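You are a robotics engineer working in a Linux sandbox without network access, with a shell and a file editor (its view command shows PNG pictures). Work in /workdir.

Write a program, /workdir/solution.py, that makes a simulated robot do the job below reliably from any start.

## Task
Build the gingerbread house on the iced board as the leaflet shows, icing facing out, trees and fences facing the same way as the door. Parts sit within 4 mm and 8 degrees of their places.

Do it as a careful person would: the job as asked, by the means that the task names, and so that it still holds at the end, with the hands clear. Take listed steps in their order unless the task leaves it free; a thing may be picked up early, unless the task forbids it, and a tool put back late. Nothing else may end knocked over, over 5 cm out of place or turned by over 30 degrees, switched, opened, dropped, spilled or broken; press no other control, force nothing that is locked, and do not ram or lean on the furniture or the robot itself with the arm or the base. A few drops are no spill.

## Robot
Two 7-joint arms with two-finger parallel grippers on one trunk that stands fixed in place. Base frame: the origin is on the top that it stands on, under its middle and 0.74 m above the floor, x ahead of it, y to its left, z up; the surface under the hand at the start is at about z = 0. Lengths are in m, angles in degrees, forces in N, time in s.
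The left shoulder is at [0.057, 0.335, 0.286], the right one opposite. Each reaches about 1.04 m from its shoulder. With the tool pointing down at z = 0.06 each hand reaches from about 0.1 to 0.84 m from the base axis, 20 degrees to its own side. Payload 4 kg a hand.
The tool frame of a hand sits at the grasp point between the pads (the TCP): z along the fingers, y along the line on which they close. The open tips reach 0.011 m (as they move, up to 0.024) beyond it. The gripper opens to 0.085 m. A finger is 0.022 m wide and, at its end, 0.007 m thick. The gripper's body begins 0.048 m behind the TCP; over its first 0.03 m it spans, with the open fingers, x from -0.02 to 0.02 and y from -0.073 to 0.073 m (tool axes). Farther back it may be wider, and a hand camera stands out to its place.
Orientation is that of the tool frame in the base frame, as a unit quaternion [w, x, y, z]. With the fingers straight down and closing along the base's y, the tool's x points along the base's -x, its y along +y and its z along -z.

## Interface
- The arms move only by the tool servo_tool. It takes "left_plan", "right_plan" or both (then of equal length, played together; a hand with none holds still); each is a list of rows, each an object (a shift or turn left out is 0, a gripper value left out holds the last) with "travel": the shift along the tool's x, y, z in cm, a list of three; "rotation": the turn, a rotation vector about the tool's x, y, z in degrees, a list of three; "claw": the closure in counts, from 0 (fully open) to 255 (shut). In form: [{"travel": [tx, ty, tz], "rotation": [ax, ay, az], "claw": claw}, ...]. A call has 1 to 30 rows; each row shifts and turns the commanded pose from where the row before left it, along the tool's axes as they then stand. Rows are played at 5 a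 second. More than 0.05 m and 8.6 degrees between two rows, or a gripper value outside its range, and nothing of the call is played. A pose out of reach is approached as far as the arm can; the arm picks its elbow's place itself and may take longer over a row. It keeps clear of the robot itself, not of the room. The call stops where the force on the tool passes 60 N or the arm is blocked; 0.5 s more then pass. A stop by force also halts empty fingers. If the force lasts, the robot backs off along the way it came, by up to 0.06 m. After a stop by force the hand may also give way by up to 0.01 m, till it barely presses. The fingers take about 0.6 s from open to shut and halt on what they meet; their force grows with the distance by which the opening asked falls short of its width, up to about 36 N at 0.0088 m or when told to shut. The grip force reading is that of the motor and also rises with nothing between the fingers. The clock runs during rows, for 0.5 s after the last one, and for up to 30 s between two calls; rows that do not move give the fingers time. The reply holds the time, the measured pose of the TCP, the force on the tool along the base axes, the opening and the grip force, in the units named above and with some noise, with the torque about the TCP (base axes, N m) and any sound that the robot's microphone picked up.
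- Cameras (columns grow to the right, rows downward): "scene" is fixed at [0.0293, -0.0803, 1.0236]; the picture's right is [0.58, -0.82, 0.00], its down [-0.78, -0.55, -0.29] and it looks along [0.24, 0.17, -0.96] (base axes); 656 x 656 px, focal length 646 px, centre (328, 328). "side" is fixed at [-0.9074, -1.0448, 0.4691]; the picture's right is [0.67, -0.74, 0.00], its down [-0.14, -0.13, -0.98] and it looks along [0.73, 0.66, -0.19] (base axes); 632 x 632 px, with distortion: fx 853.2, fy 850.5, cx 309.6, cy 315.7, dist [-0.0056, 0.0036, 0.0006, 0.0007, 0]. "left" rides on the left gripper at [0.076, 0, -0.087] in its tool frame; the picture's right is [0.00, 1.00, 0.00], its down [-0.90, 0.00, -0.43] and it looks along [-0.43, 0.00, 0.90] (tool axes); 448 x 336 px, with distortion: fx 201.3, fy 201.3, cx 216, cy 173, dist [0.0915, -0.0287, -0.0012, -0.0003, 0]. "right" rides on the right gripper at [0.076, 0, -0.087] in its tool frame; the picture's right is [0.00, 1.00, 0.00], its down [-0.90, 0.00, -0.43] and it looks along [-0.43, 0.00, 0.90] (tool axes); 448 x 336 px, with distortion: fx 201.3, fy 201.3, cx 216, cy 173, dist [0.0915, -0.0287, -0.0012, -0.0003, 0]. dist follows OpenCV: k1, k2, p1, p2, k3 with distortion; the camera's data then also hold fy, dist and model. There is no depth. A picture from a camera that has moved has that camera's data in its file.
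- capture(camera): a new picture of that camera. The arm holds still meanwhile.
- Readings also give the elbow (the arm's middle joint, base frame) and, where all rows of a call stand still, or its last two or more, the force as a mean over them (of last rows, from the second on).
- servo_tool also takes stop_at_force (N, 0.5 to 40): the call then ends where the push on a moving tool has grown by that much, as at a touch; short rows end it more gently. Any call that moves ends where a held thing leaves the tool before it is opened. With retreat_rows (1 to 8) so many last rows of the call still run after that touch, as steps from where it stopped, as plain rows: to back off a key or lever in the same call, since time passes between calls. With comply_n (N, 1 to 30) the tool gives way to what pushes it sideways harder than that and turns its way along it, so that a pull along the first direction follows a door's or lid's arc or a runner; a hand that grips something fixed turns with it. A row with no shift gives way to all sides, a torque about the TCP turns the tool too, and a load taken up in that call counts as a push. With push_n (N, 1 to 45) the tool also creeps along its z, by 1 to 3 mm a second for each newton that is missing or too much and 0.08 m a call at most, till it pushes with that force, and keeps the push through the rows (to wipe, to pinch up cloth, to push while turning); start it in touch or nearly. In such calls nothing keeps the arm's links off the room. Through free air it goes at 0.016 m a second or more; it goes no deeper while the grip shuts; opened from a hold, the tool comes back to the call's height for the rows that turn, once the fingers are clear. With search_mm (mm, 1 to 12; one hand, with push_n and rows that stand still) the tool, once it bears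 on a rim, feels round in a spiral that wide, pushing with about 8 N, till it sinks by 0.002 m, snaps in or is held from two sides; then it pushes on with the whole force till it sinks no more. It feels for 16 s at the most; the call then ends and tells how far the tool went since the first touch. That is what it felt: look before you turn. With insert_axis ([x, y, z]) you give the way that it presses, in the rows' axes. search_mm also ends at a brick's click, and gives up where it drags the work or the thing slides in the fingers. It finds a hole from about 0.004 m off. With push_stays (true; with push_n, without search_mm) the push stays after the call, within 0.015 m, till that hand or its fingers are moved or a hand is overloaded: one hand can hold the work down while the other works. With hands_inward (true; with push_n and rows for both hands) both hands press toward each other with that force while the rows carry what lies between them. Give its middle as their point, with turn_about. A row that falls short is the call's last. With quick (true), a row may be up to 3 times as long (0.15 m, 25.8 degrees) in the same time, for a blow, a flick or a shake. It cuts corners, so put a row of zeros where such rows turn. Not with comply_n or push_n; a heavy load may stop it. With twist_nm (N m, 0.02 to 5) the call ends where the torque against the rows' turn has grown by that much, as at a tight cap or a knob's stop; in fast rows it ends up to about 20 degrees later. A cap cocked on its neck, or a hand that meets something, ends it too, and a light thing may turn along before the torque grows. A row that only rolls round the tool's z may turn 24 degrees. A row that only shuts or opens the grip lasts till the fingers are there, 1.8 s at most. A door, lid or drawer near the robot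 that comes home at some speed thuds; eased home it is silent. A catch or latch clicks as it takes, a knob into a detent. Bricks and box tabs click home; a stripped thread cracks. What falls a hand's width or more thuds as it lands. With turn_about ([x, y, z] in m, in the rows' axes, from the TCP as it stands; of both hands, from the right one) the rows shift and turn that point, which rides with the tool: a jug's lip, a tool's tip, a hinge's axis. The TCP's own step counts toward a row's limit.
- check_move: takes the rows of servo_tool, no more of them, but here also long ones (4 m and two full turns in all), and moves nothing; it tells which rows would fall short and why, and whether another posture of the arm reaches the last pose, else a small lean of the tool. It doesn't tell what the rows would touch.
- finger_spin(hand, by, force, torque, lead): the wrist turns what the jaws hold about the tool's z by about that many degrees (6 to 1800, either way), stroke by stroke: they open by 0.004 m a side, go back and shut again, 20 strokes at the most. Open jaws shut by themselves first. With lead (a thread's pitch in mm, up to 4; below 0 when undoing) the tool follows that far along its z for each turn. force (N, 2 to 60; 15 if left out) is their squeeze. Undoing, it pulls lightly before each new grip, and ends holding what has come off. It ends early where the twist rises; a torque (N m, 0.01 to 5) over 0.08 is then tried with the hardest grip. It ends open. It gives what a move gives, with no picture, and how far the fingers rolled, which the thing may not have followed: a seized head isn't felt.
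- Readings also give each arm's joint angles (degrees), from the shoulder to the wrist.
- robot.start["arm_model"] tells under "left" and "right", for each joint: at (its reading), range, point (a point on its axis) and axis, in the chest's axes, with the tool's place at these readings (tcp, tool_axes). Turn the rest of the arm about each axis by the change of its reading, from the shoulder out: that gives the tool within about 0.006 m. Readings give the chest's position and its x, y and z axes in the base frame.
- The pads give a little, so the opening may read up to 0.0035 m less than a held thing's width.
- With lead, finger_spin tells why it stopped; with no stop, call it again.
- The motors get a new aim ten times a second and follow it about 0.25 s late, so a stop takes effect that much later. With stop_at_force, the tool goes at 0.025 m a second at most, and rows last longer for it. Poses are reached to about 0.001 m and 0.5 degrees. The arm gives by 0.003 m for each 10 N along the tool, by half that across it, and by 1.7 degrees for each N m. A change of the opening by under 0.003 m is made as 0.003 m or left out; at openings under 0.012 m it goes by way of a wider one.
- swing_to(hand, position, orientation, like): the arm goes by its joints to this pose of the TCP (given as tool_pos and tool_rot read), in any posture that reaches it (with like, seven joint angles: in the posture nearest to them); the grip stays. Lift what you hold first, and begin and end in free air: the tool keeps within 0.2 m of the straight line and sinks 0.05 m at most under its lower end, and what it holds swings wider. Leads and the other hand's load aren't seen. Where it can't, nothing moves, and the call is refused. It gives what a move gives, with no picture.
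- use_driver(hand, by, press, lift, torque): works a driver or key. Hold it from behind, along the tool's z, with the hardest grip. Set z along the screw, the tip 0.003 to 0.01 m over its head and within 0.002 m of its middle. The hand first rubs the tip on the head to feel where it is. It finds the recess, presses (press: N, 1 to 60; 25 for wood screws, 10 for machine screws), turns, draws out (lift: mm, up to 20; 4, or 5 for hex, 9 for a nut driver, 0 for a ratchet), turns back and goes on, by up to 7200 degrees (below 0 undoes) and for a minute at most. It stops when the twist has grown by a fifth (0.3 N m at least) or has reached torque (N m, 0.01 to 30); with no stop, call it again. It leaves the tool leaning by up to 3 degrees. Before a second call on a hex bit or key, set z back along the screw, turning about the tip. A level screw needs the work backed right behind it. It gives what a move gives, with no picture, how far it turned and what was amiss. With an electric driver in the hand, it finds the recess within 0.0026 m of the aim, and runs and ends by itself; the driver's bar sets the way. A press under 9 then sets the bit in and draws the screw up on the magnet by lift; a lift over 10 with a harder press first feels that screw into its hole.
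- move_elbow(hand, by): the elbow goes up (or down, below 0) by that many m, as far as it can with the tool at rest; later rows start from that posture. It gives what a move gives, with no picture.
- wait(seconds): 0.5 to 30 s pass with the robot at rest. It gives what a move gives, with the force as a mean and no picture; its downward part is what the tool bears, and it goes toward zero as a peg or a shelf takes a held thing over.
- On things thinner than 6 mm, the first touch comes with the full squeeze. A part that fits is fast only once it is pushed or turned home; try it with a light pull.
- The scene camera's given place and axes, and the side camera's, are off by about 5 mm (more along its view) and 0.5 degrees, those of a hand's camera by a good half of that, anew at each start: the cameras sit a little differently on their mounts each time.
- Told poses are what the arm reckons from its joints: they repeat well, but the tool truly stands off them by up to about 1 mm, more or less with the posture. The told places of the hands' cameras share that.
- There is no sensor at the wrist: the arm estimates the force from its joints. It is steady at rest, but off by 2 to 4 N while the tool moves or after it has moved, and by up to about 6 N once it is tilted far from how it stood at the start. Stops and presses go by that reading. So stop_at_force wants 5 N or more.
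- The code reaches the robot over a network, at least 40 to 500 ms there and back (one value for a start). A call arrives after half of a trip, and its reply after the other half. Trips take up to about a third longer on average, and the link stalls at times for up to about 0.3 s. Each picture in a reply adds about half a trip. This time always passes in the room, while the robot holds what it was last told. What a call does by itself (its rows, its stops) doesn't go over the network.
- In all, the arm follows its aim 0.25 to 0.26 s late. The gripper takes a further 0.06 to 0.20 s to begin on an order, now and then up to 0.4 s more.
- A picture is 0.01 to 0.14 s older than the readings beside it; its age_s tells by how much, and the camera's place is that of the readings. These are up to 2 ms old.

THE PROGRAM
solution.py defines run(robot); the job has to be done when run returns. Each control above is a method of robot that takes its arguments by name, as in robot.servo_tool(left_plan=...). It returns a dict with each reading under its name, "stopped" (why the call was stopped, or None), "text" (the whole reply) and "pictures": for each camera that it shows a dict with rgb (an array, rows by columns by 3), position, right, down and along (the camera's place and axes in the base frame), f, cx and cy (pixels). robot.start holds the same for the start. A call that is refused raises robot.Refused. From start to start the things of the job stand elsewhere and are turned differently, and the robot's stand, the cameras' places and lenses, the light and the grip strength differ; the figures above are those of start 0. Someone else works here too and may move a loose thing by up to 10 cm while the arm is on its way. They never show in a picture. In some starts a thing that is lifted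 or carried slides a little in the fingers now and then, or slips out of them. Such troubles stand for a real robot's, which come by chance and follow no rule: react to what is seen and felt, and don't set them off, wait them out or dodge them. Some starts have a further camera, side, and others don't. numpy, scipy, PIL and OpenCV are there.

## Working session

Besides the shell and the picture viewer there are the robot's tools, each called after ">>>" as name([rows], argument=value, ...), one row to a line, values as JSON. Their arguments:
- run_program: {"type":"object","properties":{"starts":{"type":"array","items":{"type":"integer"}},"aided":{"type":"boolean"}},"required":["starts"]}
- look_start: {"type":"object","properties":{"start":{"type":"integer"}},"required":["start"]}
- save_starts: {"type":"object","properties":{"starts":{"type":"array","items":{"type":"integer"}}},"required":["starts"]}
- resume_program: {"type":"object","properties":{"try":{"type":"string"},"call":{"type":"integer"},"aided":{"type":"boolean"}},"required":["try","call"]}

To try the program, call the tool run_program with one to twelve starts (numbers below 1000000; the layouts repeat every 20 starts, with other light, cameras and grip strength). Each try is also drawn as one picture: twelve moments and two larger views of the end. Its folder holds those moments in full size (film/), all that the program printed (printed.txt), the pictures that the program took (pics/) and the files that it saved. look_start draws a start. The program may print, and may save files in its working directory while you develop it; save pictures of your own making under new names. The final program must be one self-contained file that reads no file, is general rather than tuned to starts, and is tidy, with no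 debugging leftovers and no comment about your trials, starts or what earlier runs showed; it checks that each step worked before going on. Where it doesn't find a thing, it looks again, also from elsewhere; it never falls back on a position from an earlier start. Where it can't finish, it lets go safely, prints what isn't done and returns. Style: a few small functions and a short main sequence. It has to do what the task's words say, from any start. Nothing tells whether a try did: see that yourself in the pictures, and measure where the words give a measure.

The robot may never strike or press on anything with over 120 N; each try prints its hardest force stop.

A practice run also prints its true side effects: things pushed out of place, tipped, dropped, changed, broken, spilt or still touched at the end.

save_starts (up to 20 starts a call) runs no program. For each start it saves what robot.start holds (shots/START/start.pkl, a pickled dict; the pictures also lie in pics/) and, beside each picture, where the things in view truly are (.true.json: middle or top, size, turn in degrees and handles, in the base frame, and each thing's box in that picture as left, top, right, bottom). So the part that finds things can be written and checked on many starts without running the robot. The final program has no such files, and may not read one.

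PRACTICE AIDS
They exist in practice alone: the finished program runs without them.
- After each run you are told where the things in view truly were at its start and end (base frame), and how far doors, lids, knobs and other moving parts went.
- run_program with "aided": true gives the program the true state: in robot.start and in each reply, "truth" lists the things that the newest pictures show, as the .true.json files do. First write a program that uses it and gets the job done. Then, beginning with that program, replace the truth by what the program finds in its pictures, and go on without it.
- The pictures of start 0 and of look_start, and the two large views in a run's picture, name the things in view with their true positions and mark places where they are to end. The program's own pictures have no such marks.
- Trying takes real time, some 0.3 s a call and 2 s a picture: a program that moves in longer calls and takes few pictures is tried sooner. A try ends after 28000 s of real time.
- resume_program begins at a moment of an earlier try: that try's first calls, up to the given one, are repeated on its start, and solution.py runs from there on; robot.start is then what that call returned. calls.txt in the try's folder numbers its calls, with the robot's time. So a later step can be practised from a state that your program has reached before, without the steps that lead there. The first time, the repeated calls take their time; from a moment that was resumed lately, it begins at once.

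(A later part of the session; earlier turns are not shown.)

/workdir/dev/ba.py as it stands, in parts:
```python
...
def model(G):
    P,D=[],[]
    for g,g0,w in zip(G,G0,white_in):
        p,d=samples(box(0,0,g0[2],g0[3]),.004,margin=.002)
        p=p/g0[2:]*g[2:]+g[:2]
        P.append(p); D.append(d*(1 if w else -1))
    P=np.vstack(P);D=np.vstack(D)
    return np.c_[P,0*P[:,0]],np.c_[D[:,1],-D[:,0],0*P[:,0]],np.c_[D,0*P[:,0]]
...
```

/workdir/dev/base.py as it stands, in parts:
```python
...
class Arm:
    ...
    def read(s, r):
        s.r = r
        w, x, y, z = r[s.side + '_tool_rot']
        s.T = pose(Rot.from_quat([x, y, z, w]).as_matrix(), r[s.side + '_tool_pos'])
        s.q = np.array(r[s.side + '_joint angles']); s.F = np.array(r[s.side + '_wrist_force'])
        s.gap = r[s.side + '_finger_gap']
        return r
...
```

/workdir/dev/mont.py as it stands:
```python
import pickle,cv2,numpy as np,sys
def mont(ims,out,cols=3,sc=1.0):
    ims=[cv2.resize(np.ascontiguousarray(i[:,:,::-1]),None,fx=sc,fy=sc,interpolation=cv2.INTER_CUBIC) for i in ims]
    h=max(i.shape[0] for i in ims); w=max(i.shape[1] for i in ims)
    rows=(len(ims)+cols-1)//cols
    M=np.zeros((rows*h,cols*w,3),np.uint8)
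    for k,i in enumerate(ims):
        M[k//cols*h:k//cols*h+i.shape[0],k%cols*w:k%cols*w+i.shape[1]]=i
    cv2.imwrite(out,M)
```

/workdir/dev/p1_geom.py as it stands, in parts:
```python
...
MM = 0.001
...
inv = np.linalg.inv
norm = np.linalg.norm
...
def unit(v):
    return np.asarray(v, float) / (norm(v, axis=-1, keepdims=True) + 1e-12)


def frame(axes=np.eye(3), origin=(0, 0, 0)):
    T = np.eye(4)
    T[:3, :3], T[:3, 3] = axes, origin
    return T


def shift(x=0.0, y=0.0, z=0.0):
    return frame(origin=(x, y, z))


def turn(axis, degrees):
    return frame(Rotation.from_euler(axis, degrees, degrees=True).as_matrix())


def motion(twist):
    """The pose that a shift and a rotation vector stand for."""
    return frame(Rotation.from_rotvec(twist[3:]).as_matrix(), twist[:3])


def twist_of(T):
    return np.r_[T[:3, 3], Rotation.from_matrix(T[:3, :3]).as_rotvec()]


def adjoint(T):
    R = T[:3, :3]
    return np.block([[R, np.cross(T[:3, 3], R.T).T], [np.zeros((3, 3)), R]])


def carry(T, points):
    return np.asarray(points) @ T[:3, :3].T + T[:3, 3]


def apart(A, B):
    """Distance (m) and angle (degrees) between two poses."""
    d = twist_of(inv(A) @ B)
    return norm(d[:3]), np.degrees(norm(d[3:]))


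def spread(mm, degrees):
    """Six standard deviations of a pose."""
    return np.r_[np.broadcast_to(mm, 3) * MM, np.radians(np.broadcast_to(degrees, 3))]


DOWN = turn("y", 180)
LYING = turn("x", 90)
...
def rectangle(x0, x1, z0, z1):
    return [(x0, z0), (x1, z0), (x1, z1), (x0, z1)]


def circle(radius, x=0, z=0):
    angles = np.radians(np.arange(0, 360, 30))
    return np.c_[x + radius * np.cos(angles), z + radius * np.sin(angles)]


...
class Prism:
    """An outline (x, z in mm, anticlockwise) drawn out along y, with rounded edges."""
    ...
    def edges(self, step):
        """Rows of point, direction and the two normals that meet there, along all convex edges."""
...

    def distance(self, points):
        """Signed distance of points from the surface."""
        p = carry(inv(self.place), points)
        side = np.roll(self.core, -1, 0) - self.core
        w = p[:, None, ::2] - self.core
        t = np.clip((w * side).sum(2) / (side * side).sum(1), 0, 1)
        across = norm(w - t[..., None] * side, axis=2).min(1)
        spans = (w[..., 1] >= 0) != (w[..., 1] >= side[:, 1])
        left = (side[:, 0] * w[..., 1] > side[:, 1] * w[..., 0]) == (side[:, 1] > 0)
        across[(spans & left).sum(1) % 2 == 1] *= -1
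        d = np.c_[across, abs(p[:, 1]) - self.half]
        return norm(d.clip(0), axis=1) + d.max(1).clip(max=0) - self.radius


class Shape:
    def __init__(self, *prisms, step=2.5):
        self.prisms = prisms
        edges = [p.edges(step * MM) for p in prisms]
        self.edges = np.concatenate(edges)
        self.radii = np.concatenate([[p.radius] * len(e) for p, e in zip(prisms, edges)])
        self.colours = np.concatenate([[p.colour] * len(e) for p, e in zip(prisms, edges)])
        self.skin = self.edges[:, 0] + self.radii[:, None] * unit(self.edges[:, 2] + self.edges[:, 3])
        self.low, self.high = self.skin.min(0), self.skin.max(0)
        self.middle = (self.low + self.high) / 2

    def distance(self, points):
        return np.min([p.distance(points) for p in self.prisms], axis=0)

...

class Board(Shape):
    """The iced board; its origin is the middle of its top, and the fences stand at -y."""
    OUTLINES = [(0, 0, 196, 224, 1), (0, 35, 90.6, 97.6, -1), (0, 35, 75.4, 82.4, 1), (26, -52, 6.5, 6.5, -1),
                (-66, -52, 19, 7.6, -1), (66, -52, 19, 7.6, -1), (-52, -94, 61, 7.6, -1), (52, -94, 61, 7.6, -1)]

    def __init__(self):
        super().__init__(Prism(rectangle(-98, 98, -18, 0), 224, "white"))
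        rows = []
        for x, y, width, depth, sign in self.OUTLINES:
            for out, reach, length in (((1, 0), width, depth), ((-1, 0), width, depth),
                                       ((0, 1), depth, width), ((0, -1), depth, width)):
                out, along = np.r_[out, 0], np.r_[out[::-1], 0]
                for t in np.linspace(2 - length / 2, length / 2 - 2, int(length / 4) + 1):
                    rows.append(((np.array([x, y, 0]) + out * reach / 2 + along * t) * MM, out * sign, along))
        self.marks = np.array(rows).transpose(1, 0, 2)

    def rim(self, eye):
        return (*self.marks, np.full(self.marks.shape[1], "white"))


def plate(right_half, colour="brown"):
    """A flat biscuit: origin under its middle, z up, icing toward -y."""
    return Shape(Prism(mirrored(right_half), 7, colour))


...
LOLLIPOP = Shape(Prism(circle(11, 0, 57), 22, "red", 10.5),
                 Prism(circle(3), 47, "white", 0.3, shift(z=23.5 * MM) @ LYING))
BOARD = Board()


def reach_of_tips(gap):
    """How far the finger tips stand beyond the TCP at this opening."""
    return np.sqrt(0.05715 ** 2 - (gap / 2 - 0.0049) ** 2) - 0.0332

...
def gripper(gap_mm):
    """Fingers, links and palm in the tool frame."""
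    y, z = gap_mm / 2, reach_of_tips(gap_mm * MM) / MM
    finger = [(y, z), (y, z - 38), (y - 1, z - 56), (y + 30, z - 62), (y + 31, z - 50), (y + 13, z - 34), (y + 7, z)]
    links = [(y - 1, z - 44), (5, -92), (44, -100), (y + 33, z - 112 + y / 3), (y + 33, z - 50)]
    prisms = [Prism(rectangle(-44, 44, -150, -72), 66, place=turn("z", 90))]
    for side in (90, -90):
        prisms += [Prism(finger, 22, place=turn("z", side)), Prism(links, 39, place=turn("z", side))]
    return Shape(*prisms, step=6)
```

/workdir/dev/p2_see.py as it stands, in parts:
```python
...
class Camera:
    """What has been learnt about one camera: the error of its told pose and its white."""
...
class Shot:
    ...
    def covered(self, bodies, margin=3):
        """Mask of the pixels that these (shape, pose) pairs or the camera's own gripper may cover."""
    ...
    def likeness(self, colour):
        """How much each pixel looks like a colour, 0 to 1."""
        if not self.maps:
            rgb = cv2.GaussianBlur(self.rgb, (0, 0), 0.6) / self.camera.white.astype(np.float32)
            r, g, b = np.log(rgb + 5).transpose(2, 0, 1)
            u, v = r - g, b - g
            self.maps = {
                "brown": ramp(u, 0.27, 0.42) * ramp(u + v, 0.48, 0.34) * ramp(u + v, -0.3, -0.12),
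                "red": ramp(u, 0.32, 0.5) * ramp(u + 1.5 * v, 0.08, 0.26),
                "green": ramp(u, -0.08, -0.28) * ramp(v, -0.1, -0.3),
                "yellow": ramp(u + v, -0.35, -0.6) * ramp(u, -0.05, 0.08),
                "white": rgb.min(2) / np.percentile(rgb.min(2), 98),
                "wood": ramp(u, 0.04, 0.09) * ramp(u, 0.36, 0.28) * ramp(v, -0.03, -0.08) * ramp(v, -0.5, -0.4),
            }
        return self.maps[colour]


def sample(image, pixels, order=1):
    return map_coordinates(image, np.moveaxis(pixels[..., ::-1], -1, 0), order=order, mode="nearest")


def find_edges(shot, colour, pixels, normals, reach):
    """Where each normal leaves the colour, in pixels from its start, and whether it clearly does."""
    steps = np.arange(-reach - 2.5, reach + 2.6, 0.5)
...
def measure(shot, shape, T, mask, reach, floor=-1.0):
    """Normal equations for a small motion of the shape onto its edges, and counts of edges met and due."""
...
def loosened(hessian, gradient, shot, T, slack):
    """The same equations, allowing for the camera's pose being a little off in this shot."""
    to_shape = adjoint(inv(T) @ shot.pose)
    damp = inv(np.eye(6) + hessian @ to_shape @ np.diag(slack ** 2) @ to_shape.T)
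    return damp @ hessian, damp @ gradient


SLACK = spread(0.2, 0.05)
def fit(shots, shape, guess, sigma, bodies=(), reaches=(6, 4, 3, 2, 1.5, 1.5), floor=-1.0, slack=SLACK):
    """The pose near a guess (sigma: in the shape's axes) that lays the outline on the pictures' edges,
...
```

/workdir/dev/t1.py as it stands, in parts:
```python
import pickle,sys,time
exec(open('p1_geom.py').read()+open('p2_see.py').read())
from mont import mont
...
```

View /workdir/v/a.png

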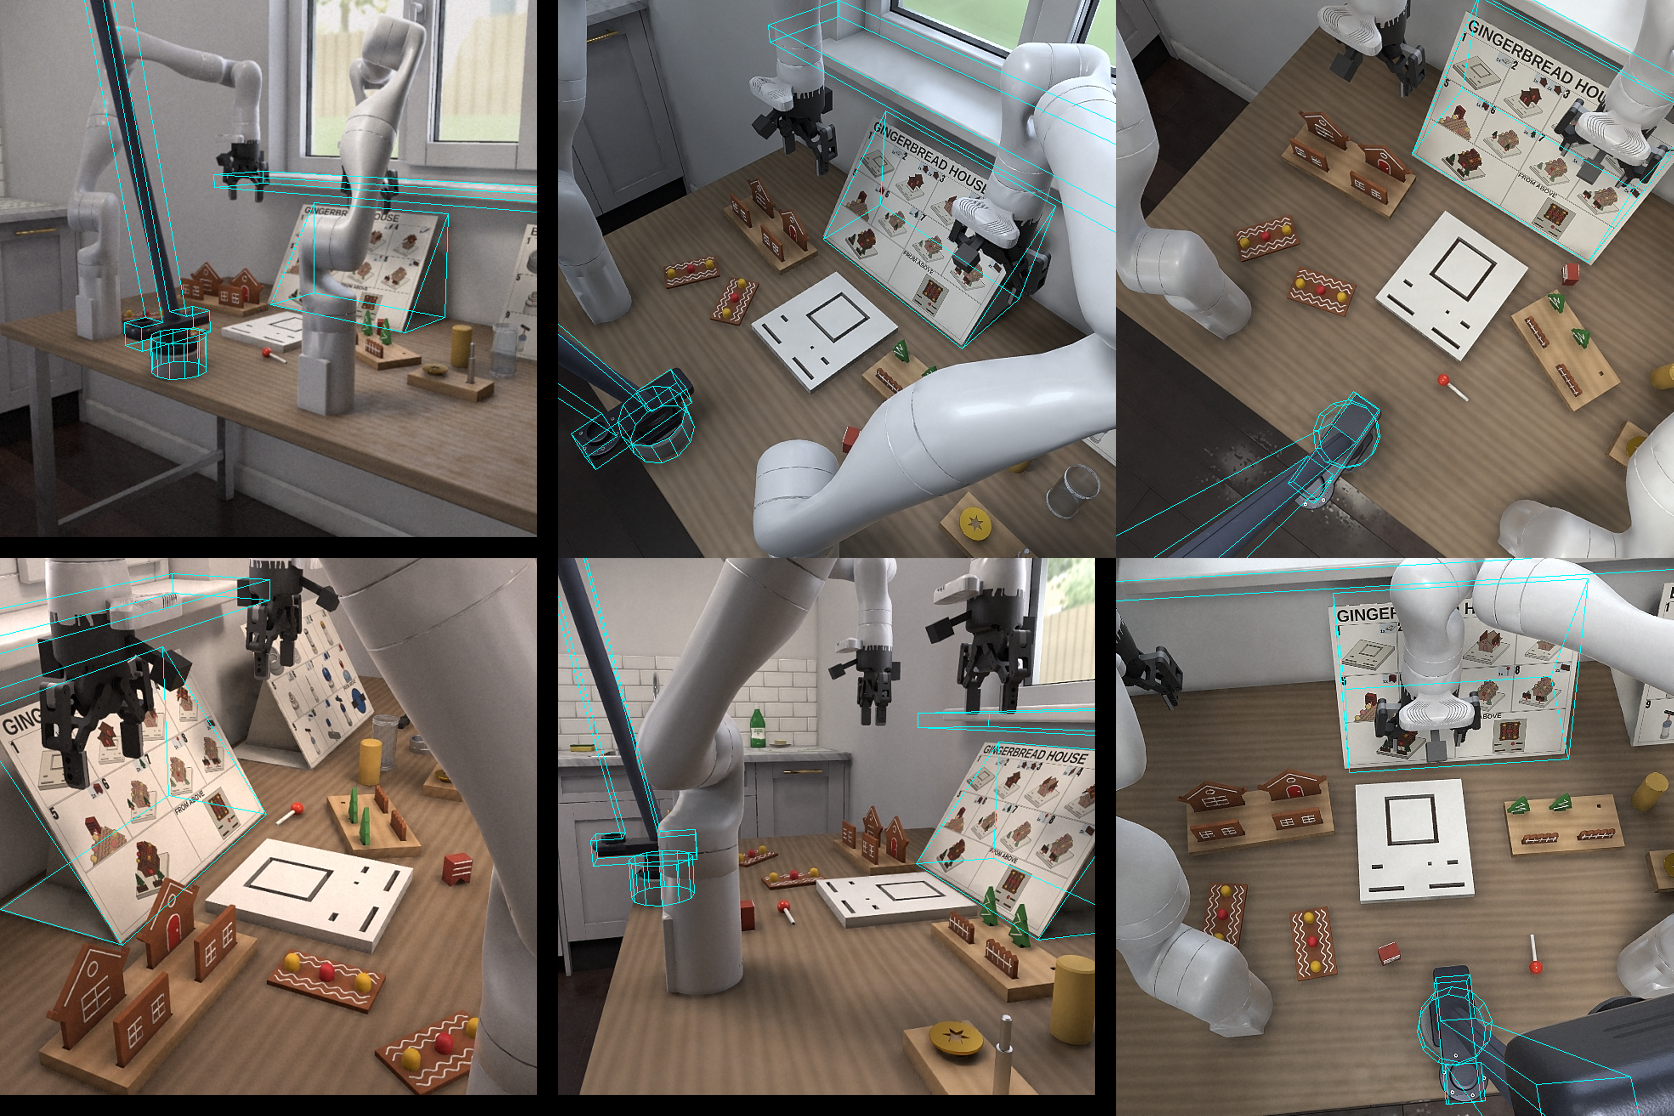

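```bash
cd /workdir/dev; python3 - <<'EOF'
s=open('p1_geom.py').read()
s=s.replace('''        self.skin = self.edges[:, 0] + self.radii[:, None] * unit(self.edges[:, 2] + self.edges[:, 3])
''','''        self.outward = unit(self.edges[:, 2] + self.edges[:, 3])
        self.skin = self.edges[:, 0] + self.radii[:, None] * self.outward
''')
s=s.replace('''    def distance(self, points):
        return np.min([p.distance(points) for p in self.prisms], axis=0)
''','''    def distance(self, points):
        return np.min([p.distance(points) for p in self.prisms], axis=0)

    def probes(self, count=70):
        """Pairs of points just inside and just outside, and the colour inside."""
        pick = np.random.default_rng(0).permutation(len(self.skin))[:count]
        skin, out = self.skin[pick], self.outward[pick]
        return skin - 3.5 * MM * out, skin + 6 * MM * out, self.colours[pick]
''')
s=s.replace('''        return (*self.marks, np.full(self.marks.shape[1], "white"))
''','''        return (*self.marks, np.full(self.marks.shape[1], "white"))

    def probes(self, count=110):
        points, out, _ = self.marks[:, np.random.default_rng(0).permutation(self.marks.shape[1])[:count]]
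        return points - 5 * MM * out, points + 4 * MM * out, np.full(count, "white")
''')
s=s.replace('''BOARD = Board()
''','''BOARD = Board()
LEAFLET = Shape(Prism([(0, 0), (193, 0), (150, 265)], 420, "white"), step=15)
WINDOW_WALL = Shape(Prism([(193, 0), (400, 0), (400, 1200), (150, 1200), (150, 280), (193, 280)], 3000), step=900)
POST = Shape(Prism(circle(58), 70, place=shift(z=0.035) @ LYING),
             Prism([(-110, 60), (78, 60), (78, 112), (10, 112), (-120, 900), (-170, 900)], 52), step=900)
''')
s=s.replace('''    links = [(y - 1, z - 44), (5, -92), (44, -100), (y + 33, z - 112 + y / 3), (y + 33, z - 50)]
    prisms = [Prism(rectangle(-44, 44, -150, -72), 66, place=turn("z", 90))]
''','''    links = [(y - 1, z - 44), (5, -92), (63, -100), (max(63, y + 32), -72), (y + 32, z - 50)]
    prisms = [Prism(rectangle(-44, 44, -150, -72), 70, place=turn("z", 90))]
''')
open('p1_geom.py','w').write(s)
EOF
cat >> p2_see.py <<'EOF'


def calibrate(shots, board):
    """Adjust the cameras' mounts and the board's pose to all these pictures of the board."""
    cameras = list(dict.fromkeys(shot.camera for shot in shots))
    masks, guess = [shot.covered([]) for shot in shots], board
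    prior = np.concatenate([spread([20, 20, 0.7], [0.1, 0.1, 5])] + [spread(3, 0.4)] * len(cameras)) ** -2.0
    for reach in (14, 10, 7, 5, 3, 2, 1.5, 1.5):
        drift = np.concatenate([twist_of(inv(board) @ guess)] + [-twist_of(c.mount) for c in cameras])
        hessian, gradient = np.diag(prior), prior * drift
        for shot, mask in zip(shots, masks):
            h, g = loosened(*measure(shot, BOARD, board, mask, reach)[:2], shot, board, SLACK)
            link, k = np.eye(6, len(prior)), 6 + 6 * cameras.index(shot.camera)
            link[:, k:k + 6] = -adjoint(inv(board) @ shot.pose)
            hessian, gradient = hessian + link.T @ h @ link, gradient + link.T @ g
        steps = np.linalg.solve(hessian, gradient).reshape(-1, 6)
        board = board @ motion(steps[0])
        for camera, step in zip(cameras, steps[1:]):
            camera.mount = camera.mount @ motion(step)
    return board


def balance_white(shot, board):
    points = BOARD.probes()[0]
    pixels = shot.pixels(points, board)
    pixels = pixels[sample(shot.covered([]), pixels, 0) == 0]
    white = np.median([sample(shot.rgb[..., c], pixels) for c in range(3)], axis=1)
    shot.camera.white = white / white[1]


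CELL = 3 * MM
TABLE = np.stack(np.meshgrid(np.arange(-0.1, 0.75, CELL), np.arange(-0.7, 0.7, CELL), indexing="ij"), -1)


class Overlay:
    """Several pictures laid over each other on level planes above the table."""

    def __init__(self, shots, bodies=()):
        self.shots, self.layers, self.planes = shots, {}, {}
        self.clear = [1.0 - shot.covered(bodies, 1).astype(np.float32) for shot in shots]

    def plane(self, z):
        if z not in self.planes:
            points = np.insert(TABLE[::4, ::4], 2, z, axis=-1)
            cells = np.indices(TABLE.shape[:2], np.float32)[::-1] / 4
            self.planes[z] = [cv2.remap(s.pixels(points).astype(np.float32), *cells, cv2.INTER_LINEAR,
                                        borderMode=cv2.BORDER_REPLICATE) for s in self.shots]
        return self.planes[z]

    def votes(self, images, z):
        """Per cell at this height: the sum of the images over the views that see it, and their number."""
        total, count = 0, 0
        for image, clear, pixels in zip(images, self.clear, self.plane(z)):
            seen = cv2.remap(clear, pixels, None, cv2.INTER_NEAREST)
            total, count = total + seen * cv2.remap(image, pixels, None, cv2.INTER_LINEAR), count + seen
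        return total, count

    def layer(self, colour, z):
        key = colour, round(z / 0.006) * 0.006
        if key not in self.layers:
            total, count = self.votes([shot.filled(colour) for shot in self.shots], key[1])
            self.layers[key] = (total / count.clip(min(1.5, len(self.shots)))) ** 2
        return self.layers[key]

    def search(self, shape, rest, count, step=5):
        """The likeliest poses of a shape that lies as in rest, at any place and heading."""
        inside, outside, colours = shape.probes()
        centre = carry(rest, shape.middle) * [1, 1, 0]
        inside, outside = carry(rest, inside) - centre, carry(rest, outside) - centre
        keep = inside[:, 2] > (0.02 if 0.003 < rest[2, 3] < 0.007 and rest[2, 2] > 0.9 else 0)
        inside, outside, colours = inside[keep], outside[keep], colours[keep]
        core = np.argmin(norm(inside[:, :2], axis=1) + (colours != colours[0]))
        near = np.ones((2 * int(norm(inside[core, :2]) / CELL) + 1,) * 2, np.uint8)
        likely = cv2.dilate(self.layer(colours[core], inside[core, 2]), near) > 0.3
        likely[:50], likely[-50:], likely[:, :50], likely[:, -50:] = 0, 0, 0, 0
        if likely.sum() > 12000:
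            likely[::2], likely[:, ::2] = 0, 0
        cells, angles = np.flatnonzero(likely), np.arange(0, 360, step)
        turns, score = np.array([turn("z", a)[:2, :3] for a in angles]), np.zeros((len(angles), len(cells)), np.float32)
        for points, weight in ((inside, 1.0), (outside, -1.0)):
            for point, colour in zip(points, colours):
                offsets = np.round(turns @ point / CELL).astype(int) @ [TABLE.shape[1], 1]
                score += weight / len(points) * self.layer(colour, max(point[2], 0)).take(cells + offsets[:, None])
        places, found = TABLE.reshape(-1, 2)[cells], []
        while len(found) < count and score.size and score.max() > 0.05:
            a, c = np.unravel_index(score.argmax(), score.shape)
            found.append((score[a, c], shift(*places[c]) @ turn("z", angles[a]) @ shift(*-centre) @ rest))
            alike = abs((angles - angles[a] + 90) % 180 - 90) < 25 if shape not in (BOARD, LOLLIPOP) else abs((angles - angles[a] + 180) % 360 - 180) < 25
            score[np.ix_(alike, norm(places - places[c], axis=1) < 0.02)] = 0
        return found
EOF
python3 - <<'EOF'
s=open('/workdir/dev/p2_see.py').read()
s=s.replace('''        return self.maps[colour]
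''','''        return self.maps[colour]

    def filled(self, colour):
        """The likeness with the thin lines of icing closed."""
        image = self.likeness(colour).astype(np.float32)
        if colour in ("brown", "green", "red"):
            return cv2.morphologyEx(image, cv2.MORPH_CLOSE, np.ones((4, 4), np.uint8))
        return image.clip(max=1)
''').replace('np.ones((4, 4), np.uint8))','np.ones((5, 5), np.uint8))')
s=s.replace('TABLE = np.stack(np.meshgrid(np.arange(-0.1, 0.75, CELL), np.arange(-0.7, 0.7, CELL)','TABLE = np.stack(np.meshgrid(np.arange(-0.2, 0.85, CELL), np.arange(-0.8, 0.8, CELL)')
open('/workdir/dev/p2_see.py','w').write(s)
EOF
cat > t3.py <<'EOF'
from t1 import *
import json
for i in range(20):
    st=pickle.load(open(f'../shots/{i}/start.pkl','rb')); s=Shot(st['pictures']['scene'],Camera())
    tr=[t for t in json.load(open(f'../shots/{i}/pics/000_scene.true.json'))['things'] if t['name']=='iced board'][0]
    t=time.time(); F=Overlay([s]).search(BOARD,shift(z=.018),4,3); t=time.time()-t
    out=''
    for sc,T in F:
        T,sup=fit([s],BOARD,T,spread([9,9,5],[.5,.5,5]))
        out+=' | %.2f %.2f %s %.1f'%(sc,sup,((T[:3,3]-tr['centre'])*1000)[:2].round(),(np.degrees(np.arctan2(T[1,0],T[0,0]))-tr['yaw']+180)%360-180)
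    print(i,'%.1fs'%t,out)
EOF
python3 t3.py
```

```text
[195.83 190.55 183.67]
[207.74 212.47 212.24]
0 0.3s  | 0.77 1.00 [-11.  -7.] 0.7 | 0.43 0.51 [ 59. -10.] -179.3 | 0.39 0.43 [10. -8.] -179.4 | 0.38 0.42 [10. -8.] 0.7
1 0.3s  | 0.84 1.00 [ 1. 16.] -0.0 | 0.47 0.51 [71. 19.] 179.9 | 0.40 0.42 [-20.  16.] -0.1 | 0.40 0.43 [23. 17.] 180.0
2 0.3s  | 0.73 1.00 [ 7. -9.] -0.3 | 0.44 0.51 [ 77. -18.] 179.7 | 0.40 0.43 [ 29. -12.] 179.7 | 0.36 0.41 [-15.  -7.] -0.4
3 0.3s  | 0.64 1.00 [1. 2.] -0.2 | 0.36 0.59 [69. -2.] -179.8 | 0.32 0.42 [-21.   3.] -0.2 | 0.30 0.43 [22.  0.] 179.8
4 0.3s  | 0.70 1.00 [9. 3.] 0.3 | 0.46 0.53 [79. 10.] -179.6 | 0.39 0.42 [30.  5.] 0.3 | 0.36 0.43 [30.  5.] -179.7
5 0.2s  | 0.88 1.00 [0. 6.] -0.1 | 0.45 0.52 [70.  6.] 179.9 | 0.43 0.41 [-22.   6.] -0.1 | 0.42 0.43 [22.  6.] 179.9
6 0.3s  | 0.76 1.00 [-1.  1.] -0.3 | 0.39 0.53 [68.  3.] 179.6 | 0.36 0.44 [20.  2.] 179.7 | 0.36 0.42 [-24.   1.] -0.3
7 0.3s  | 0.84 1.00 [-2.  6.] -0.7 | 0.46 0.55 [69.  8.] 179.2 | 0.41 0.45 [20.  7.] 179.3 | 0.40 0.41 [-24.   6.] -0.6
8 0.3s  | 0.64 1.00 [-1. -4.] 0.3 | 0.33 0.41 [-23.  -5.] 0.4 | 0.31 0.43 [21. -4.] -179.7 | 0.30 0.52 [69. -2.] -179.6
9 0.2s  | 0.85 1.00 [ 6. -3.] 0.6 | 0.43 0.52 [76. -4.] -179.3 | 0.43 0.41 [-17.  -3.] 0.6 | 0.37 0.47 [ 5. -3.] -179.4
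10 0.2s  | 0.75 1.00 [-7.  9.] 0.6 | 0.39 0.54 [63. 10.] -179.4 | 0.36 0.41 [-29.   9.] 0.6 | 0.36 0.44 [15. 10.] -179.4
11 0.3s  | 0.76 1.00 [ 3. 10.] 0.4 | 0.40 0.51 [73.  5.] -179.6 | 0.37 0.43 [24.  8.] -179.6 | 0.37 0.41 [-20.  11.] 0.4
12 0.3s  | 0.75 1.00 [6. 2.] 0.0 | 0.46 0.55 [76.  8.] -179.9 | 0.41 0.43 [27.  4.] -180.0 | 0.40 0.42 [27.  4.] 0.0
13 0.3s  | 0.79 1.00 [ 3. 14.] -0.2 | 0.40 0.51 [73. 20.] 179.8 | 0.36 0.41 [-19.  12.] -0.2 | 0.35 0.43 [24. 16.] 179.8
14 0.3s  | 0.75 1.00 [4. 5.] 0.4 | 0.39 0.52 [74.  4.] -179.6 | 0.36 0.43 [26.  4.] -179.6 | 0.35 0.42 [-18.   5.] 0.4
15 0.5s  | 0.78 1.00 [-0. -8.] -0.7 | 0.42 0.53 [69. -2.] 179.3 | 0.33 0.47 [-1. -8.] 179.3 | 0.32 0.42 [-23. -10.] -0.7
16 0.2s  | 0.84 1.00 [ 1. -2.] -0.2 | 0.43 0.52 [72. -4.] 179.9 | 0.41 0.41 [-21.  -2.] -0.2 | 0.36 0.43 [23. -3.] 179.8
17 0.3s  | 0.82 1.00 [-6. -0.] -0.1 | 0.47 0.52 [-76.  -0.] 179.9 | 0.38 0.43 [-28.  -0.] 179.9 | 0.37 0.41 [-28.  -0.] -0.1
18 0.3s  | 0.68 1.00 [-7.  8.] -0.0 | 0.43 0.54 [62. -1.] 180.0 | 0.39 0.41 [-29.  11.] -0.0 | 0.33 0.43 [14.  5.] 180.0
19 0.3s  | 0.77 1.00 [-2. -4.] -0.4 | 0.41 0.55 [68. -3.] 179.6 | 0.36 0.41 [-24.  -4.] -0.4 | 0.34 0.43 [19. -4.] 179.6
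```

```bash
cd /workdir/dev; cat > p3_arm.py <<'EOF'


# ---------------------------------------------------------------- arms

class Trouble(Exception):
    """A step did not go as it should."""


LENS = frame(np.column_stack([[0, 1, 0], unit([-0.902, 0, -0.431]), unit([-0.431, 0, 0.902])]), (0.076, 0, -0.087))
HAND_BALLS = np.array([(0.084, 0, -0.103, 0.03), (0.06, 0, -0.12, 0.025), (-0.04, 0, -0.11, 0.028), (0, 0, -0.11, 0.046),
                       (0.055, 0.025, -0.165, 0.032), (0.055, -0.025, -0.165, 0.032)])
OPEN = 0.085


def claw_for(gap):
    return int(np.clip(np.interp(gap, [0, 0.0064, 0.0112, 0.0252, 0.0524, 0.0853], [253, 235, 220, 180, 100, 0]), 0, 255))


def between(A, B, count, extra_turns=0):
    """Poses along the straight line from A to B; the turn about the vertical may go the long way round."""
    x, y, z, w = Rotation.from_matrix(B[:3, :3] @ A[:3, :3].T).as_quat(canonical=True)
    spin = np.degrees(2 * np.arctan2(z, w)) + 360 * extra_turns
    lean = twist_of(frame(A[:3, :3].T @ (turn("z", -spin) @ B)[:3, :3]))
    return np.array([frame((turn("z", spin * t) @ A @ motion(lean * t))[:3, :3], A[:3, 3] + t * (B - A)[:3, 3])
                     for t in np.arange(1, count + 1) / count])


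class Kinematics:
    def __init__(self, model, chest):
        self.at, self.limits = np.array(model["at"]), np.array(model["range"])
        self.points, self.axes = np.array(model["point"]) + chest, unit(model["axis"])
        self.tool = frame(np.array(model["tool_axes"]).T, model["tcp"] + chest)

    def chain(self, q):
        """The joints' places and axes and the tool's pose, for rows of joint angles."""
        R, t, points, axes = np.tile(np.eye(3), (len(q), 1, 1)), np.zeros((len(q), 3)), [], []
        for point, axis, angle in zip(self.points, self.axes, np.radians(q - self.at).T[..., None, None]):
            points.append(R @ point + t)
            axes.append(R @ axis)
            K = np.cross(axis, np.eye(3)).T
            R = R @ (np.eye(3) + np.sin(angle) * K + (1 - np.cos(angle)) * (K @ K))
            t = points[-1] - R @ point
        tool = np.tile(np.eye(4), (len(q), 1, 1))
        tool[:, :3, :3], tool[:, :3, 3] = R, t
        return np.stack(points, 1), np.stack(axes, 1), tool @ self.tool

    def solve(self, goals, q, rounds=25):
        """Joint angles near q that reach the goals, and which of them do."""
        q = np.array(q, float)
        for _ in range(rounds):
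            points, axes, tool = self.chain(q)
            error = np.c_[(goals - tool)[:, :3, 3], 0.15 * np.cross(tool[:, :3, :3], goals[:, :3, :3], axis=1).sum(2)]
            J = np.concatenate([np.cross(axes, tool[:, None, :3, 3] - points), 0.3 * axes], 2)
            step = np.degrees(J @ np.linalg.solve(J.transpose(0, 2, 1) @ J + 1e-4 * np.eye(6), error[..., None]))[..., 0]
            q += step / (abs(step).max(1, keepdims=True) / 20).clip(1)
            q[:, 1::2] = q[:, 1::2].clip(*self.limits[1::2].T)
        return q, (norm(error, axis=1) < 0.5 * MM) & ((tool * goals)[:, :3, :3].sum((1, 2)) > 2)

    def slack(self, q):
        return np.minimum(q - self.limits[:, 0], self.limits[:, 1] - q)

    def strain(self, q):
        """How awkward postures are: near the joints' ends, twisted, or with a low elbow."""
        slack = self.slack(q)
        cost = (((35 - slack).clip(0) / 25) ** 2).sum(1) + 0.3 * ((q[:, [2, 4]] / 90) ** 2).sum(1)
        cost += ((0.55 - self.chain(q)[0][:, 3, 2]).clip(0) / 0.1) ** 2 + ((15 - q[:, 5]).clip(0) / 20) ** 2
        return np.where((slack > [8, 8, 8, 3, 8, 4, 10]).all(1), cost, np.inf)

    def postures(self, goals):
        """For each goal the least awkward joint angles and their strain (infinite if out of reach)."""
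        swivels = np.array([0, 25, -25, 55, -55, 90, -90])
        goals = np.repeat(goals, len(swivels), 0)
        swivel = np.resize(swivels, len(goals))
        wrist = goals[:, :3, 3] - 0.31 * goals[:, :3, 2] - self.points[1]
        q = np.tile([0.0, 25, 0, 100, 0, 60, 0], (len(goals), 1))
        q[:, 0] = np.degrees(np.arctan2(wrist[:, 1], wrist[:, 0])) * self.axes[0, 2] + 0.75 * swivel
        q[:, 2] = swivel * -1.0 * np.sign(self.axes[0, 2] * self.axes[2] @ (self.points[3] - self.points[1]))
        _, axes, tool = self.chain(q)
        q[:, 6] = np.degrees(np.arctan2((np.cross(tool[:, :3, 0], goals[:, :3, 0]) * axes[:, 6]).sum(1),
                                        (tool[:, :3, 0] * goals[:, :3, 0]).sum(1)))
        q, reached = self.solve(goals, q)
        q = (q + 180) % 360 - 180
        strain = np.where(reached, self.strain(q), np.inf).reshape(-1, len(swivels))
        best = strain.argmin(1)
        return q[best + len(swivels) * np.arange(len(best))], strain.min(1)

    def balls(self, q):
        """Balls (x, y, z, radius) that enclose the upper arm, forearm and wrist."""
        points = self.chain(q)[0]
        parts = [np.insert(points[:, a] + t * (points[:, b] - points[:, a]), 3, radius, 1)
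                 for a, b, radius, n in ((1, 3, 0.06, 9), (3, 5, 0.052, 8), (5, 6, 0.048, 6))
                 for t in np.linspace(0, 1, n)]
        return np.stack(parts, 1)


def hand_balls(tools, gap):
    """Balls that enclose the whole hand, for each tool pose."""
    fingers = [(0, s * (gap / 2 + y), z, r) for s in (-1, 1) for y, z, r in ((0.004, 0.005, 0.02), (0.015, -0.045, 0.035))]
    balls = np.r_[HAND_BALLS, fingers]
    return np.array([np.c_[carry(T, balls[:, :3]), balls[:, 3]] for T in tools])


def ball_gap(first, second):
    first, second = first.reshape(-1, 1, 4), second.reshape(1, -1, 4)
    return (norm(first[..., :3] - second[..., :3], axis=2) - first[..., 3] - second[..., 3]).min()


class Room:
    """Where everything is known to stand."""

    def __init__(self):
        self.bodies = {"post": (POST, np.eye(4))}
        self.clutter = None

    def pose(self, name):
        return self.bodies[name][1]

    def clearance(self, points, radii=0.0, ignore=(), enough=0.05):
        """The least distance between these points or balls and anything in the room."""
        radii = np.broadcast_to(radii, len(points))
        least = min(enough, enough if "table" in ignore else (points[:, 2] - radii).min())
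        for name, (shape, T) in self.bodies.items():
            if name not in ignore:
                local = carry(inv(T), points)
                near = norm(np.maximum(shape.low - local, local - shape.high).clip(0), axis=1) - radii < least
                if near.any():
                    least = min(least, (shape.distance(local[near]) - radii[near]).min())
        if self.clutter is not None:
            least = min(least, (self.clutter.query(points, distance_upper_bound=0.12)[0] - radii).min())
        return least


class Arm:
    def __init__(self, robot, side, room):
        self.robot, self.side, self.room = robot, side, room
        self.kin = Kinematics(robot.start["arm_model"][side], np.array(robot.start["chest position"]))
        self.camera, self.other, self.load = Camera(), None, None
        self.note(robot.start)
        self.aim = self.tool

    def note(self, reply):
        w, x, y, z = reply[self.side + "_tool_rot"]
        self.tool = frame(Rotation.from_quat([x, y, z, w]).as_matrix(), reply[self.side + "_tool_pos"])
        self.q = np.array(reply[self.side + "_joint angles"])
        self.force = np.array(reply[self.side + "_wrist_force"])
        self.gap = reply[self.side + "_finger_gap"]
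        self.reply = reply
        return reply

    def bulk(self):
        """Balls that enclose this arm, its stand and its hand as they are now."""
        stand = [(*self.kin.points[0, :2], z, 0.055) for z in np.arange(0, 0.3, 0.05)]
        return np.r_[stand, self.kin.balls(self.q[None])[0], hand_balls([self.tool], self.gap)[0]]

    def clearance(self, tools, q, gap=None, ignore=()):
        """The least distance of the hand from the room at these poses; the arm's links count 10 mm closer."""
        gap = self.gap if gap is None else gap
        balls = np.concatenate([self.kin.balls(q), hand_balls(tools, gap)[:, :len(HAND_BALLS)]], 1).reshape(-1, 4)
        skin = np.concatenate([carry(T, gripper(round(gap / MM)).skin) for T in tools])
        hand = hand_balls(tools, gap)
        own = self.kin.balls(q)[:, :7]
        return min(self.room.clearance(balls[:, :3], balls[:, 3] + 0.004, ignore),
                   self.room.clearance(skin, 0.0, ignore),
                   ball_gap(hand, self.bulk()[:6]) - 0.005, *(ball_gap(a, b) - 0.005 for a, b in zip(hand, own)))

    def elbow_room(self, tools, q):
        """The least distance from the other arm at these poses."""
        return ball_gap(np.concatenate([self.kin.balls(q), hand_balls(tools, self.gap)], 1), self.other.bulk())

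    def rows(self, goals, step=0.04, degrees=8.0):
        rows, last = [], self.aim
        for goal in goals:
            distance, angle = apart(last, goal)
            for pose in between(last, goal, int(max(distance / step, angle / degrees)) + 1):
                d = twist_of(inv(last) @ pose)
                rows.append({"travel": (d[:3] * 100).tolist(), "rotation": np.degrees(d[3:]).tolist()})
                last = pose
        return rows

    def play(self, rows, **options):
        return self.note(self.robot.servo_tool(**{self.side + "_plan": rows}, **options))

    def glide(self, *goals, step=0.04, gap=None, **options):
        """Move straight through these poses; tells why the move was stopped, if it was."""
        rows = self.rows(goals, step)
        if gap is not None:
            rows[0]["claw"] = claw_for(gap)
        for i in range(0, len(rows), 30):
            if self.play(rows[i:i + 30], **options)["stopped"]:
                self.aim = self.tool
                return self.reply["stopped"]
        self.aim = goals[-1]
        return None

    def fingers(self, gap):
        self.play([{"claw": 255 if gap <= 0 else claw_for(gap)}])

    def swing(self, goal, q):
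        x, y, z, w = Rotation.from_matrix(goal[:3, :3]).as_quat()
        self.note(self.robot.swing_to(hand=self.side, position=goal[:3, 3].tolist(), orientation=[w, x, y, z], like=q.tolist()))
        self.aim = self.tool if self.reply["stopped"] else goal

    def look(self):
        data = self.robot.capture(camera=self.side)["pictures"][self.side]
        shot = Shot(data, self.camera, self.tool, self.gap)
        shot.others = [(gripper(round(self.other.gap / MM)), self.other.tool)]
        return shot

    def raised(self, pose, q, height):
        """A pose lifted to a height, with the joint angles there, or None."""
        pose = shift(z=max(0, height - pose[2, 3])) @ pose
        q, reached = self.kin.solve(pose[None], q[None], 12)
        return (pose, q[0]) if reached[0] and self.kin.slack(q).min() > 1 else None

    def route(self, goal, q):
        """The lowest clear way to a posture by the joints: its first and last pose and joint angles."""
        for height in (0, 0.16, 0.22, 0.3):
            start, end = self.raised(self.aim, self.q, height), self.raised(goal, q, height)
            if start and end:
                way = np.linspace(start[1], end[1], 3 + int(abs(end[1] - start[1]).max() / 6))
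                tools = self.kin.chain(way)[2]
                least = min(0.03, self.clearance(tools[[0, -1]], way[[0, -1]]) - 0.002) if height else 0.03
                if self.clearance(tools, way) > max(least, 0.01) and self.elbow_room(tools, way) > 0.015:
                    return start, end
        return None

    def travel(self, goal, q):
        """Take the empty hand to a pose; tells whether there was a way."""
        route = self.route(goal, q)
        if route is None:
            return False
        (start, _), (end, q_end) = route
        if apart(self.aim, start)[0] > 0.005:
            self.glide(start)
        try:
            self.swing(end, q_end)
        except self.robot.Refused as refusal:
            print("REFUSED", refusal, self.q, q_end.round())
            return False
        if abs(self.q - q_end).max() > 8: print("LIKE", self.q, q_end.round())
        if apart(end, goal)[0] > 0.001:
            self.glide(goal)
        return apart(self.tool, goal)[0] < 0.005

    def go_to_any(self, goals, costs=0.0, margin=0.02):
        """Go to the handiest of these poses that is clear; tells whether there was one."""
        goals = np.array(goals)
        postures, strain = self.kin.postures(goals)
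        total = strain + costs + abs(postures - self.q).max(1) / 150
        for i in np.argsort(total)[:np.isfinite(total).sum()][:25]:
            if self.clearance(goals[[i]], postures[[i]]) > margin and self.travel(goals[i], postures[i]):
                return True
        return False

    def park(self):
        side = np.sign(self.kin.points[0, 1])
        goals = [shift(0.2, 0.6 * side, 0.26) @ turn("z", a) @ DOWN for a in range(0, 360, 45)]
        if apart(self.tool, goals[0])[0] > 0.02:
            return self.go_to_any(goals)
        return True


def viewpoint(target, distance, heading, tilt, roll=0):
    """The tool pose whose camera looks at a point toward a heading, tilted from straight down."""
    camera = turn("z", heading) @ turn("y", -tilt) @ DOWN @ turn("z", 90 + roll) @ shift(z=-distance)
    return shift(*target) @ camera @ inv(LENS)
EOF
cat > t4.py <<'EOF'
import pickle,time
exec(open('p1_geom.py').read()+open('p2_see.py').read()+open('p3_arm.py').read())
np.set_printoptions(precision=2,suppress=True,linewidth=200)
class R: start=pickle.load(open('../shots/0/start.pkl','rb'))
room=Room(); L,Rr=Arm(R,'left',room),Arm(R,'right',room); L.other,Rr.other=Rr,L
print(L.kin.chain(np.array([[-90.9,17.7,-90.6,106.0,18.2,74.8,175.5],[30.7,53.6,-61.7,129.5,72.9,47.7,125.9]]))[2][:,:3]*1000)
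print(Rr.kin.chain(np.array([[63.9,-44.8,62.8,110.3,38.7,93.1,172.6]]))[2][:,:3]*1000)
print(viewpoint((0,0,0),.2,0,25.5))
for A in (L,Rr):
  for p in ((.4,0,.06),(.175,.224,.02),(.083,.474,.02),(.43,-.2,.1),(.2,.6,.26),(.09,0,.03)):
    t=time.time(); q,s=A.kin.postures(np.array([shift(*p)@turn('z',a)@DOWN for a in (0,90,180,270)])); print(A.side,p,s,q[s.argmin()].round(),'%.2f'%(time.time()-t))
  print(len(gripper(85).skin))
  t=time.time();print(A.clearance(np.array([A.tool]*30),np.array([A.q]*30)),A.elbow_room([A.tool],A.q[None]),time.time()-t)
  for sw in (0,40):
    q=np.array([[.75*sw,25,sw*-1.0*np.sign(A.kin.axes[0,2]*A.kin.axes[2]@(A.kin.points[3]-A.kin.points[1])),100,0,60,0]]); print(q,A.kin.chain(q)[0][0,5])
EOF
python3 t4.py
```

```text
[[[-1000.       1.92     2.48   349.64]
  [    1.91   999.99    -2.76   419.81]
  [   -2.48    -2.75  -999.99   299.5 ]]

 [[   -1.41  1000.      -2.74   158.54]
  [ 1000.       1.41     1.34    29.84]
  [    1.34    -2.74 -1000.      23.85]]]
[[[-1000.       2.59     1.49   250.13]
  [    2.59   999.99     3.28  -550.68]
  [   -1.48     3.28  -999.99   300.41]]]
[[-1.   -0.   -0.   -0.01]
 [-0.    1.   -0.    0.  ]
 [ 0.   -0.   -1.    0.09]
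 [ 0.    0.    0.    1.  ]]
left (0.4, 0, 0.06) [0. 0. 0. 0.] [ 44.  40.   0. 100.  -0.  40. -44.] 0.01
left (0.175, 0.224, 0.02) [inf inf inf inf] [ 42.  26.   0. 145.   0.  -6. 138.] 0.01
left (0.083, 0.474, 0.02) [inf inf inf inf] [-81.  25.   0. 145.   0.  -7. -99.] 0.01
left (0.43, -0.2, 0.1) [0.1  0.1  0.11 0.14] [55. 57.  1. 54. -1. 70. 36.] 0.01
left (0.2, 0.6, 0.26) [0.01 0.17 0.01 0.01] [ -63.    3.   -0.  113.    0.   64. -117.] 0.01
left (0.09, 0, 0.03) [0.52 0.52 0.52 0.58] [  77.   34.  -10.  128.   17.   19. -102.] 0.01
542
0.05 0.16688274925746746 0.007057905197143555
[[  0.  25.   0. 100.   0.  60.   0.]] [0.5  0.33 0.49]
[[ 30.  25.  40. 100.   0.  60.   0.]] [0.49 0.32 0.51]
right (0.4, 0, 0.06) [0. 0. 0. 0.] [ 44.  40.   0. 100.  -0.  40. -44.] 0.01
right (0.175, 0.224, 0.02) [0.01 0.19 0.01 0.01] [78. 53.  1. 80. -1. 48. 12.] 0.01
right (0.083, 0.474, 0.02) [inf inf inf inf] [ 86. 108.   9.   2. -10. 117.  83.] 0.01
right (0.43, -0.2, 0.1) [0.08 0.02 0.02 0.02] [  19.   28.   -0.  114.    0.   38. -109.] 0.01
right (0.2, 0.6, 0.26) [inf inf inf inf] [ 78. 109.   8.   2. -11. 117.  82.] 0.01
right (0.09, 0, 0.03) [0.52 0.59 0.52 0.52] [  77.   34.  -10.  128.   17.   19. -102.] 0.01
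542
0.05 0.16688274925746746 0.0054090023040771484
[[  0.  25.   0. 100.   0.  60.   0.]] [ 0.5  -0.33  0.49]
[[ 30.  25.  40. 100.   0.  60.   0.]] [ 0.49 -0.32  0.51]
```

```bash
cd /workdir/dev; python3 - <<'EOF'
s=open('p1_geom.py').read()
a=s.index('class Board(Shape):'); b=s.index('def plate(')
s=s[:a]+'''class Sheet(Shape):
    """A white thing that is known by the edges in one of its faces: rows of point, outward normal and direction."""

    def __init__(self, prism, marks, margin):
        super().__init__(prism, step=20)
        self.marks, self.margin = np.array(marks).transpose(1, 0, 2), margin * MM

    def rim(self, eye):
        return (*self.marks, np.full(self.marks.shape[1], "white"))

    def probes(self, count=110):
        points, out, _ = self.marks[:, np.random.default_rng(0).permutation(self.marks.shape[1])[:count]]
        return points - self.margin * out, points + self.margin * out, np.full(len(points), "white")


def border(x, y, width, depth, sign, step=4):
    """Marks round a rectangle (mm) that is white inside (sign 1) or outside (sign -1)."""
    rows = []
    for out in np.array([(1, 0, 0), (-1, 0, 0), (0, 1, 0), (0, -1, 0)]):
        along = out[[1, 0, 2]]
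        reach, length = abs(out) @ (width, depth, 0) / 2, abs(along) @ (width, depth, 0) / 2
        for t in np.linspace(2 - length, length - 2, int(2 * length / step) + 1):
            rows.append((((x, y, 0) + out * reach + along * t) * MM, out * sign, along))
    return rows


def iced_board():
    """The origin is the middle of its top, and the fences stand at -y."""
    cuts = [(0, 35, 90.6, 97.6), (26, -52, 6.5, 6.5), (-66, -52, 19, 7.6), (66, -52, 19, 7.6),
            (-52, -94, 61, 7.6), (52, -94, 61, 7.6)]
    marks = border(0, 0, 196, 224, 1) + border(0, 35, 75.4, 82.4, 1) + [m for cut in cuts for m in border(*cut, -1)]
    return Sheet(Prism(rectangle(-98, 98, -18, 0), 224, "white"), marks, 4.2)


def leaflet():
    """The origin is the middle of its lower edge, and it leans toward +x."""
    lean = turn("y", -60.5)[:3, :3]
    marks = [np.array(m) @ lean.T for m in border(152, 0, 304, 420, 1, 8) if m[0][0] < 0.2]
    return Sheet(Prism([(0, 0), (193, 0), (150, 265)], 420, "white"), marks, 8)


'''+s[b:]
s=s.replace('BOARD = Board()\nLEAFLET = Shape(Prism([(0, 0), (193, 0), (150, 265)], 420, "white"), step=15)','BOARD = iced_board()\nLEAFLET = leaflet()')
open('p1_geom.py','w').write(s)
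s=open('p2_see.py').read()
s=s.replace("        likely[:50], likely[-50:], likely[:, :50], likely[:, -50:] = 0, 0, 0, 0\n","        likely[:50], likely[-40:], likely[:, :50], likely[:, -50:] = 0, 0, 0, 0\n").replace(".take(cells + offsets[:, None])",".take(cells + offsets[:, None], mode=\"clip\")")
open('p2_see.py','w').write(s)
s=open('p3_arm.py').read()
s=s.replace("swivel * -1.0 * np.sign(self.axes[0, 2] * self.axes[2] @ (self.points[3] - self.points[1]))","swivel")
open('p3_arm.py','w').write(s)
EOF
cat > t3.py <<'EOF'
from t1 import *
import json
for i in range(20):
    st=pickle.load(open(f'../shots/{i}/start.pkl','rb')); s=Shot(st['pictures']['scene'],Camera())
    tr=[t for t in json.load(open(f'../shots/{i}/pics/000_scene.true.json'))['things'] if t['name']=='gingerbread leaflet']
    t=time.time(); F=Overlay([s]).search(LEAFLET,np.eye(4),3,3); t=time.time()-t
    out=''
    for sc,T in F:
        T,sup=fit([s],LEAFLET,T,spread([9,9,2],[.5,.5,5]))
        out+=' | %.2f %.2f %s %.1f'%(sc,sup,((carry(T,LEAFLET.middle)-(tr[0]['centre'] if tr else 0))*1000)[:2].round(),np.degrees(np.arctan2(T[1,0],T[0,0])))
    print(i,'%.1fs'%t,out)
EOF
python3 t3.py
```

```text
[195.83 190.55 183.67]
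[207.74 212.47 212.24]
0 1.4s  | 0.46 0.75 [-7. -3.] 0.5 | 0.41 0.50 [-300.   95.] -2.0 | 0.40 0.00 [-328. -397.] 117.0
1 1.2s  | 0.43 1.00 [ 2. 16.] 0.2 | 0.42 0.39 [-185.    9.] 92.0 | 0.38 0.36 [-162.    3.] 89.3
2 1.4s  | 0.46 1.00 [ 9. -9.] -2.1 | 0.32 0.37 [-310. -128.] -7.2 | 0.32 0.53 [  87. -182.] 69.2
3 1.3s  | 0.41 0.96 [4. 5.] 0.5 | 0.30 0.38 [-177.    8.] 87.4 | 0.28 0.39 [-154.    8.] 87.6
4 1.4s  | 0.38 0.33 [-254.  116.] 5.9 | 0.36 0.76 [10.  4.] 0.2 | 0.34 0.30 [-218.  121.] -175.0
5 1.5s  | 0.43 0.87 [2. 6.] -0.3 | 0.40 0.49 [-277. -109.] -0.1 | 0.39 0.41 [-174.    7.] -90.3
6 1.6s  | 0.41 0.42 [-137.  -23.] -88.2 | 0.36 0.46 [-241. -144.] 1.6 | 0.32 0.50 [-207. -144.] -177.9
7 1.4s  | 0.39 0.90 [0. 5.] -1.0 | 0.39 0.40 [-246.   87.] 1.6 | 0.35 0.03 [  58. -413.] 105.0
8 1.3s  | 0.33 0.38 [-270.  157.] 1.2 | 0.33 0.41 [-166. -150.] 177.3 | 0.30 0.32 [-365. -246.] 55.4
9 1.4s  | 0.43 0.94 [ 7. -2.] 0.3 | 0.40 0.49 [-251. -115.] -0.7 | 0.37 0.59 [-218. -115.] 179.0
10 1.5s  | 0.36 0.49 [385. -84.] 0.6 | 0.36 0.41 [480.  31.] -89.4 | 0.32 0.49 [419. -84.] -179.4
11 1.5s  | 0.37 0.30 [-299. -110.] -3.7 | 0.33 0.31 [-194.  -13.] -94.4 | 0.30 0.80 [ 6. 10.] -1.0
12 1.3s  | 0.47 1.00 [6. 1.] -0.5 | 0.37 0.31 [-278.  168.] 5.0 | 0.35 0.24 [-261.  -73.] 3.4
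13 1.5s  | 0.35 0.77 [635. -20.] -0.4 | 0.33 0.46 [ 332. -126.] 4.8 | 0.29 0.50 [ 364. -122.] -177.2
14 1.5s  | 0.43 0.97 [7. 9.] -0.1 | 0.38 0.42 [-257.  -12.] -0.4 | 0.34 0.43 [-223.  -13.] 180.0
15 1.7s  | 0.44 0.90 [  1. -10.] -0.2 | 0.34 0.38 [-157.   -4.] 95.5 | 0.33 0.30 [-247. -116.] 5.4
16 1.1s  | 0.41 0.34 [-247.  114.] -1.2 | 0.40 0.40 [-151.    3.] 89.0 | 0.35 0.46 [-215.  110.] -179.7
17 1.4s  | 0.38 0.33 [-256. -163.] -0.2 | 0.37 0.82 [-5.  1.] 3.2 | 0.37 0.27 [-255.   72.] -0.2
18 1.3s  | 0.39 0.91 [-5.  8.] 0.8 | 0.34 0.03 [  19. -429.] 80.8 | 0.33 0.34 [-276. -120.] -8.1
19 1.5s  | 0.49 0.08 [   2. -389.] 101.8 | 0.36 0.36 [-245.  104.] 0.7 | 0.33 0.65 [-326. -457.] 99.4
```

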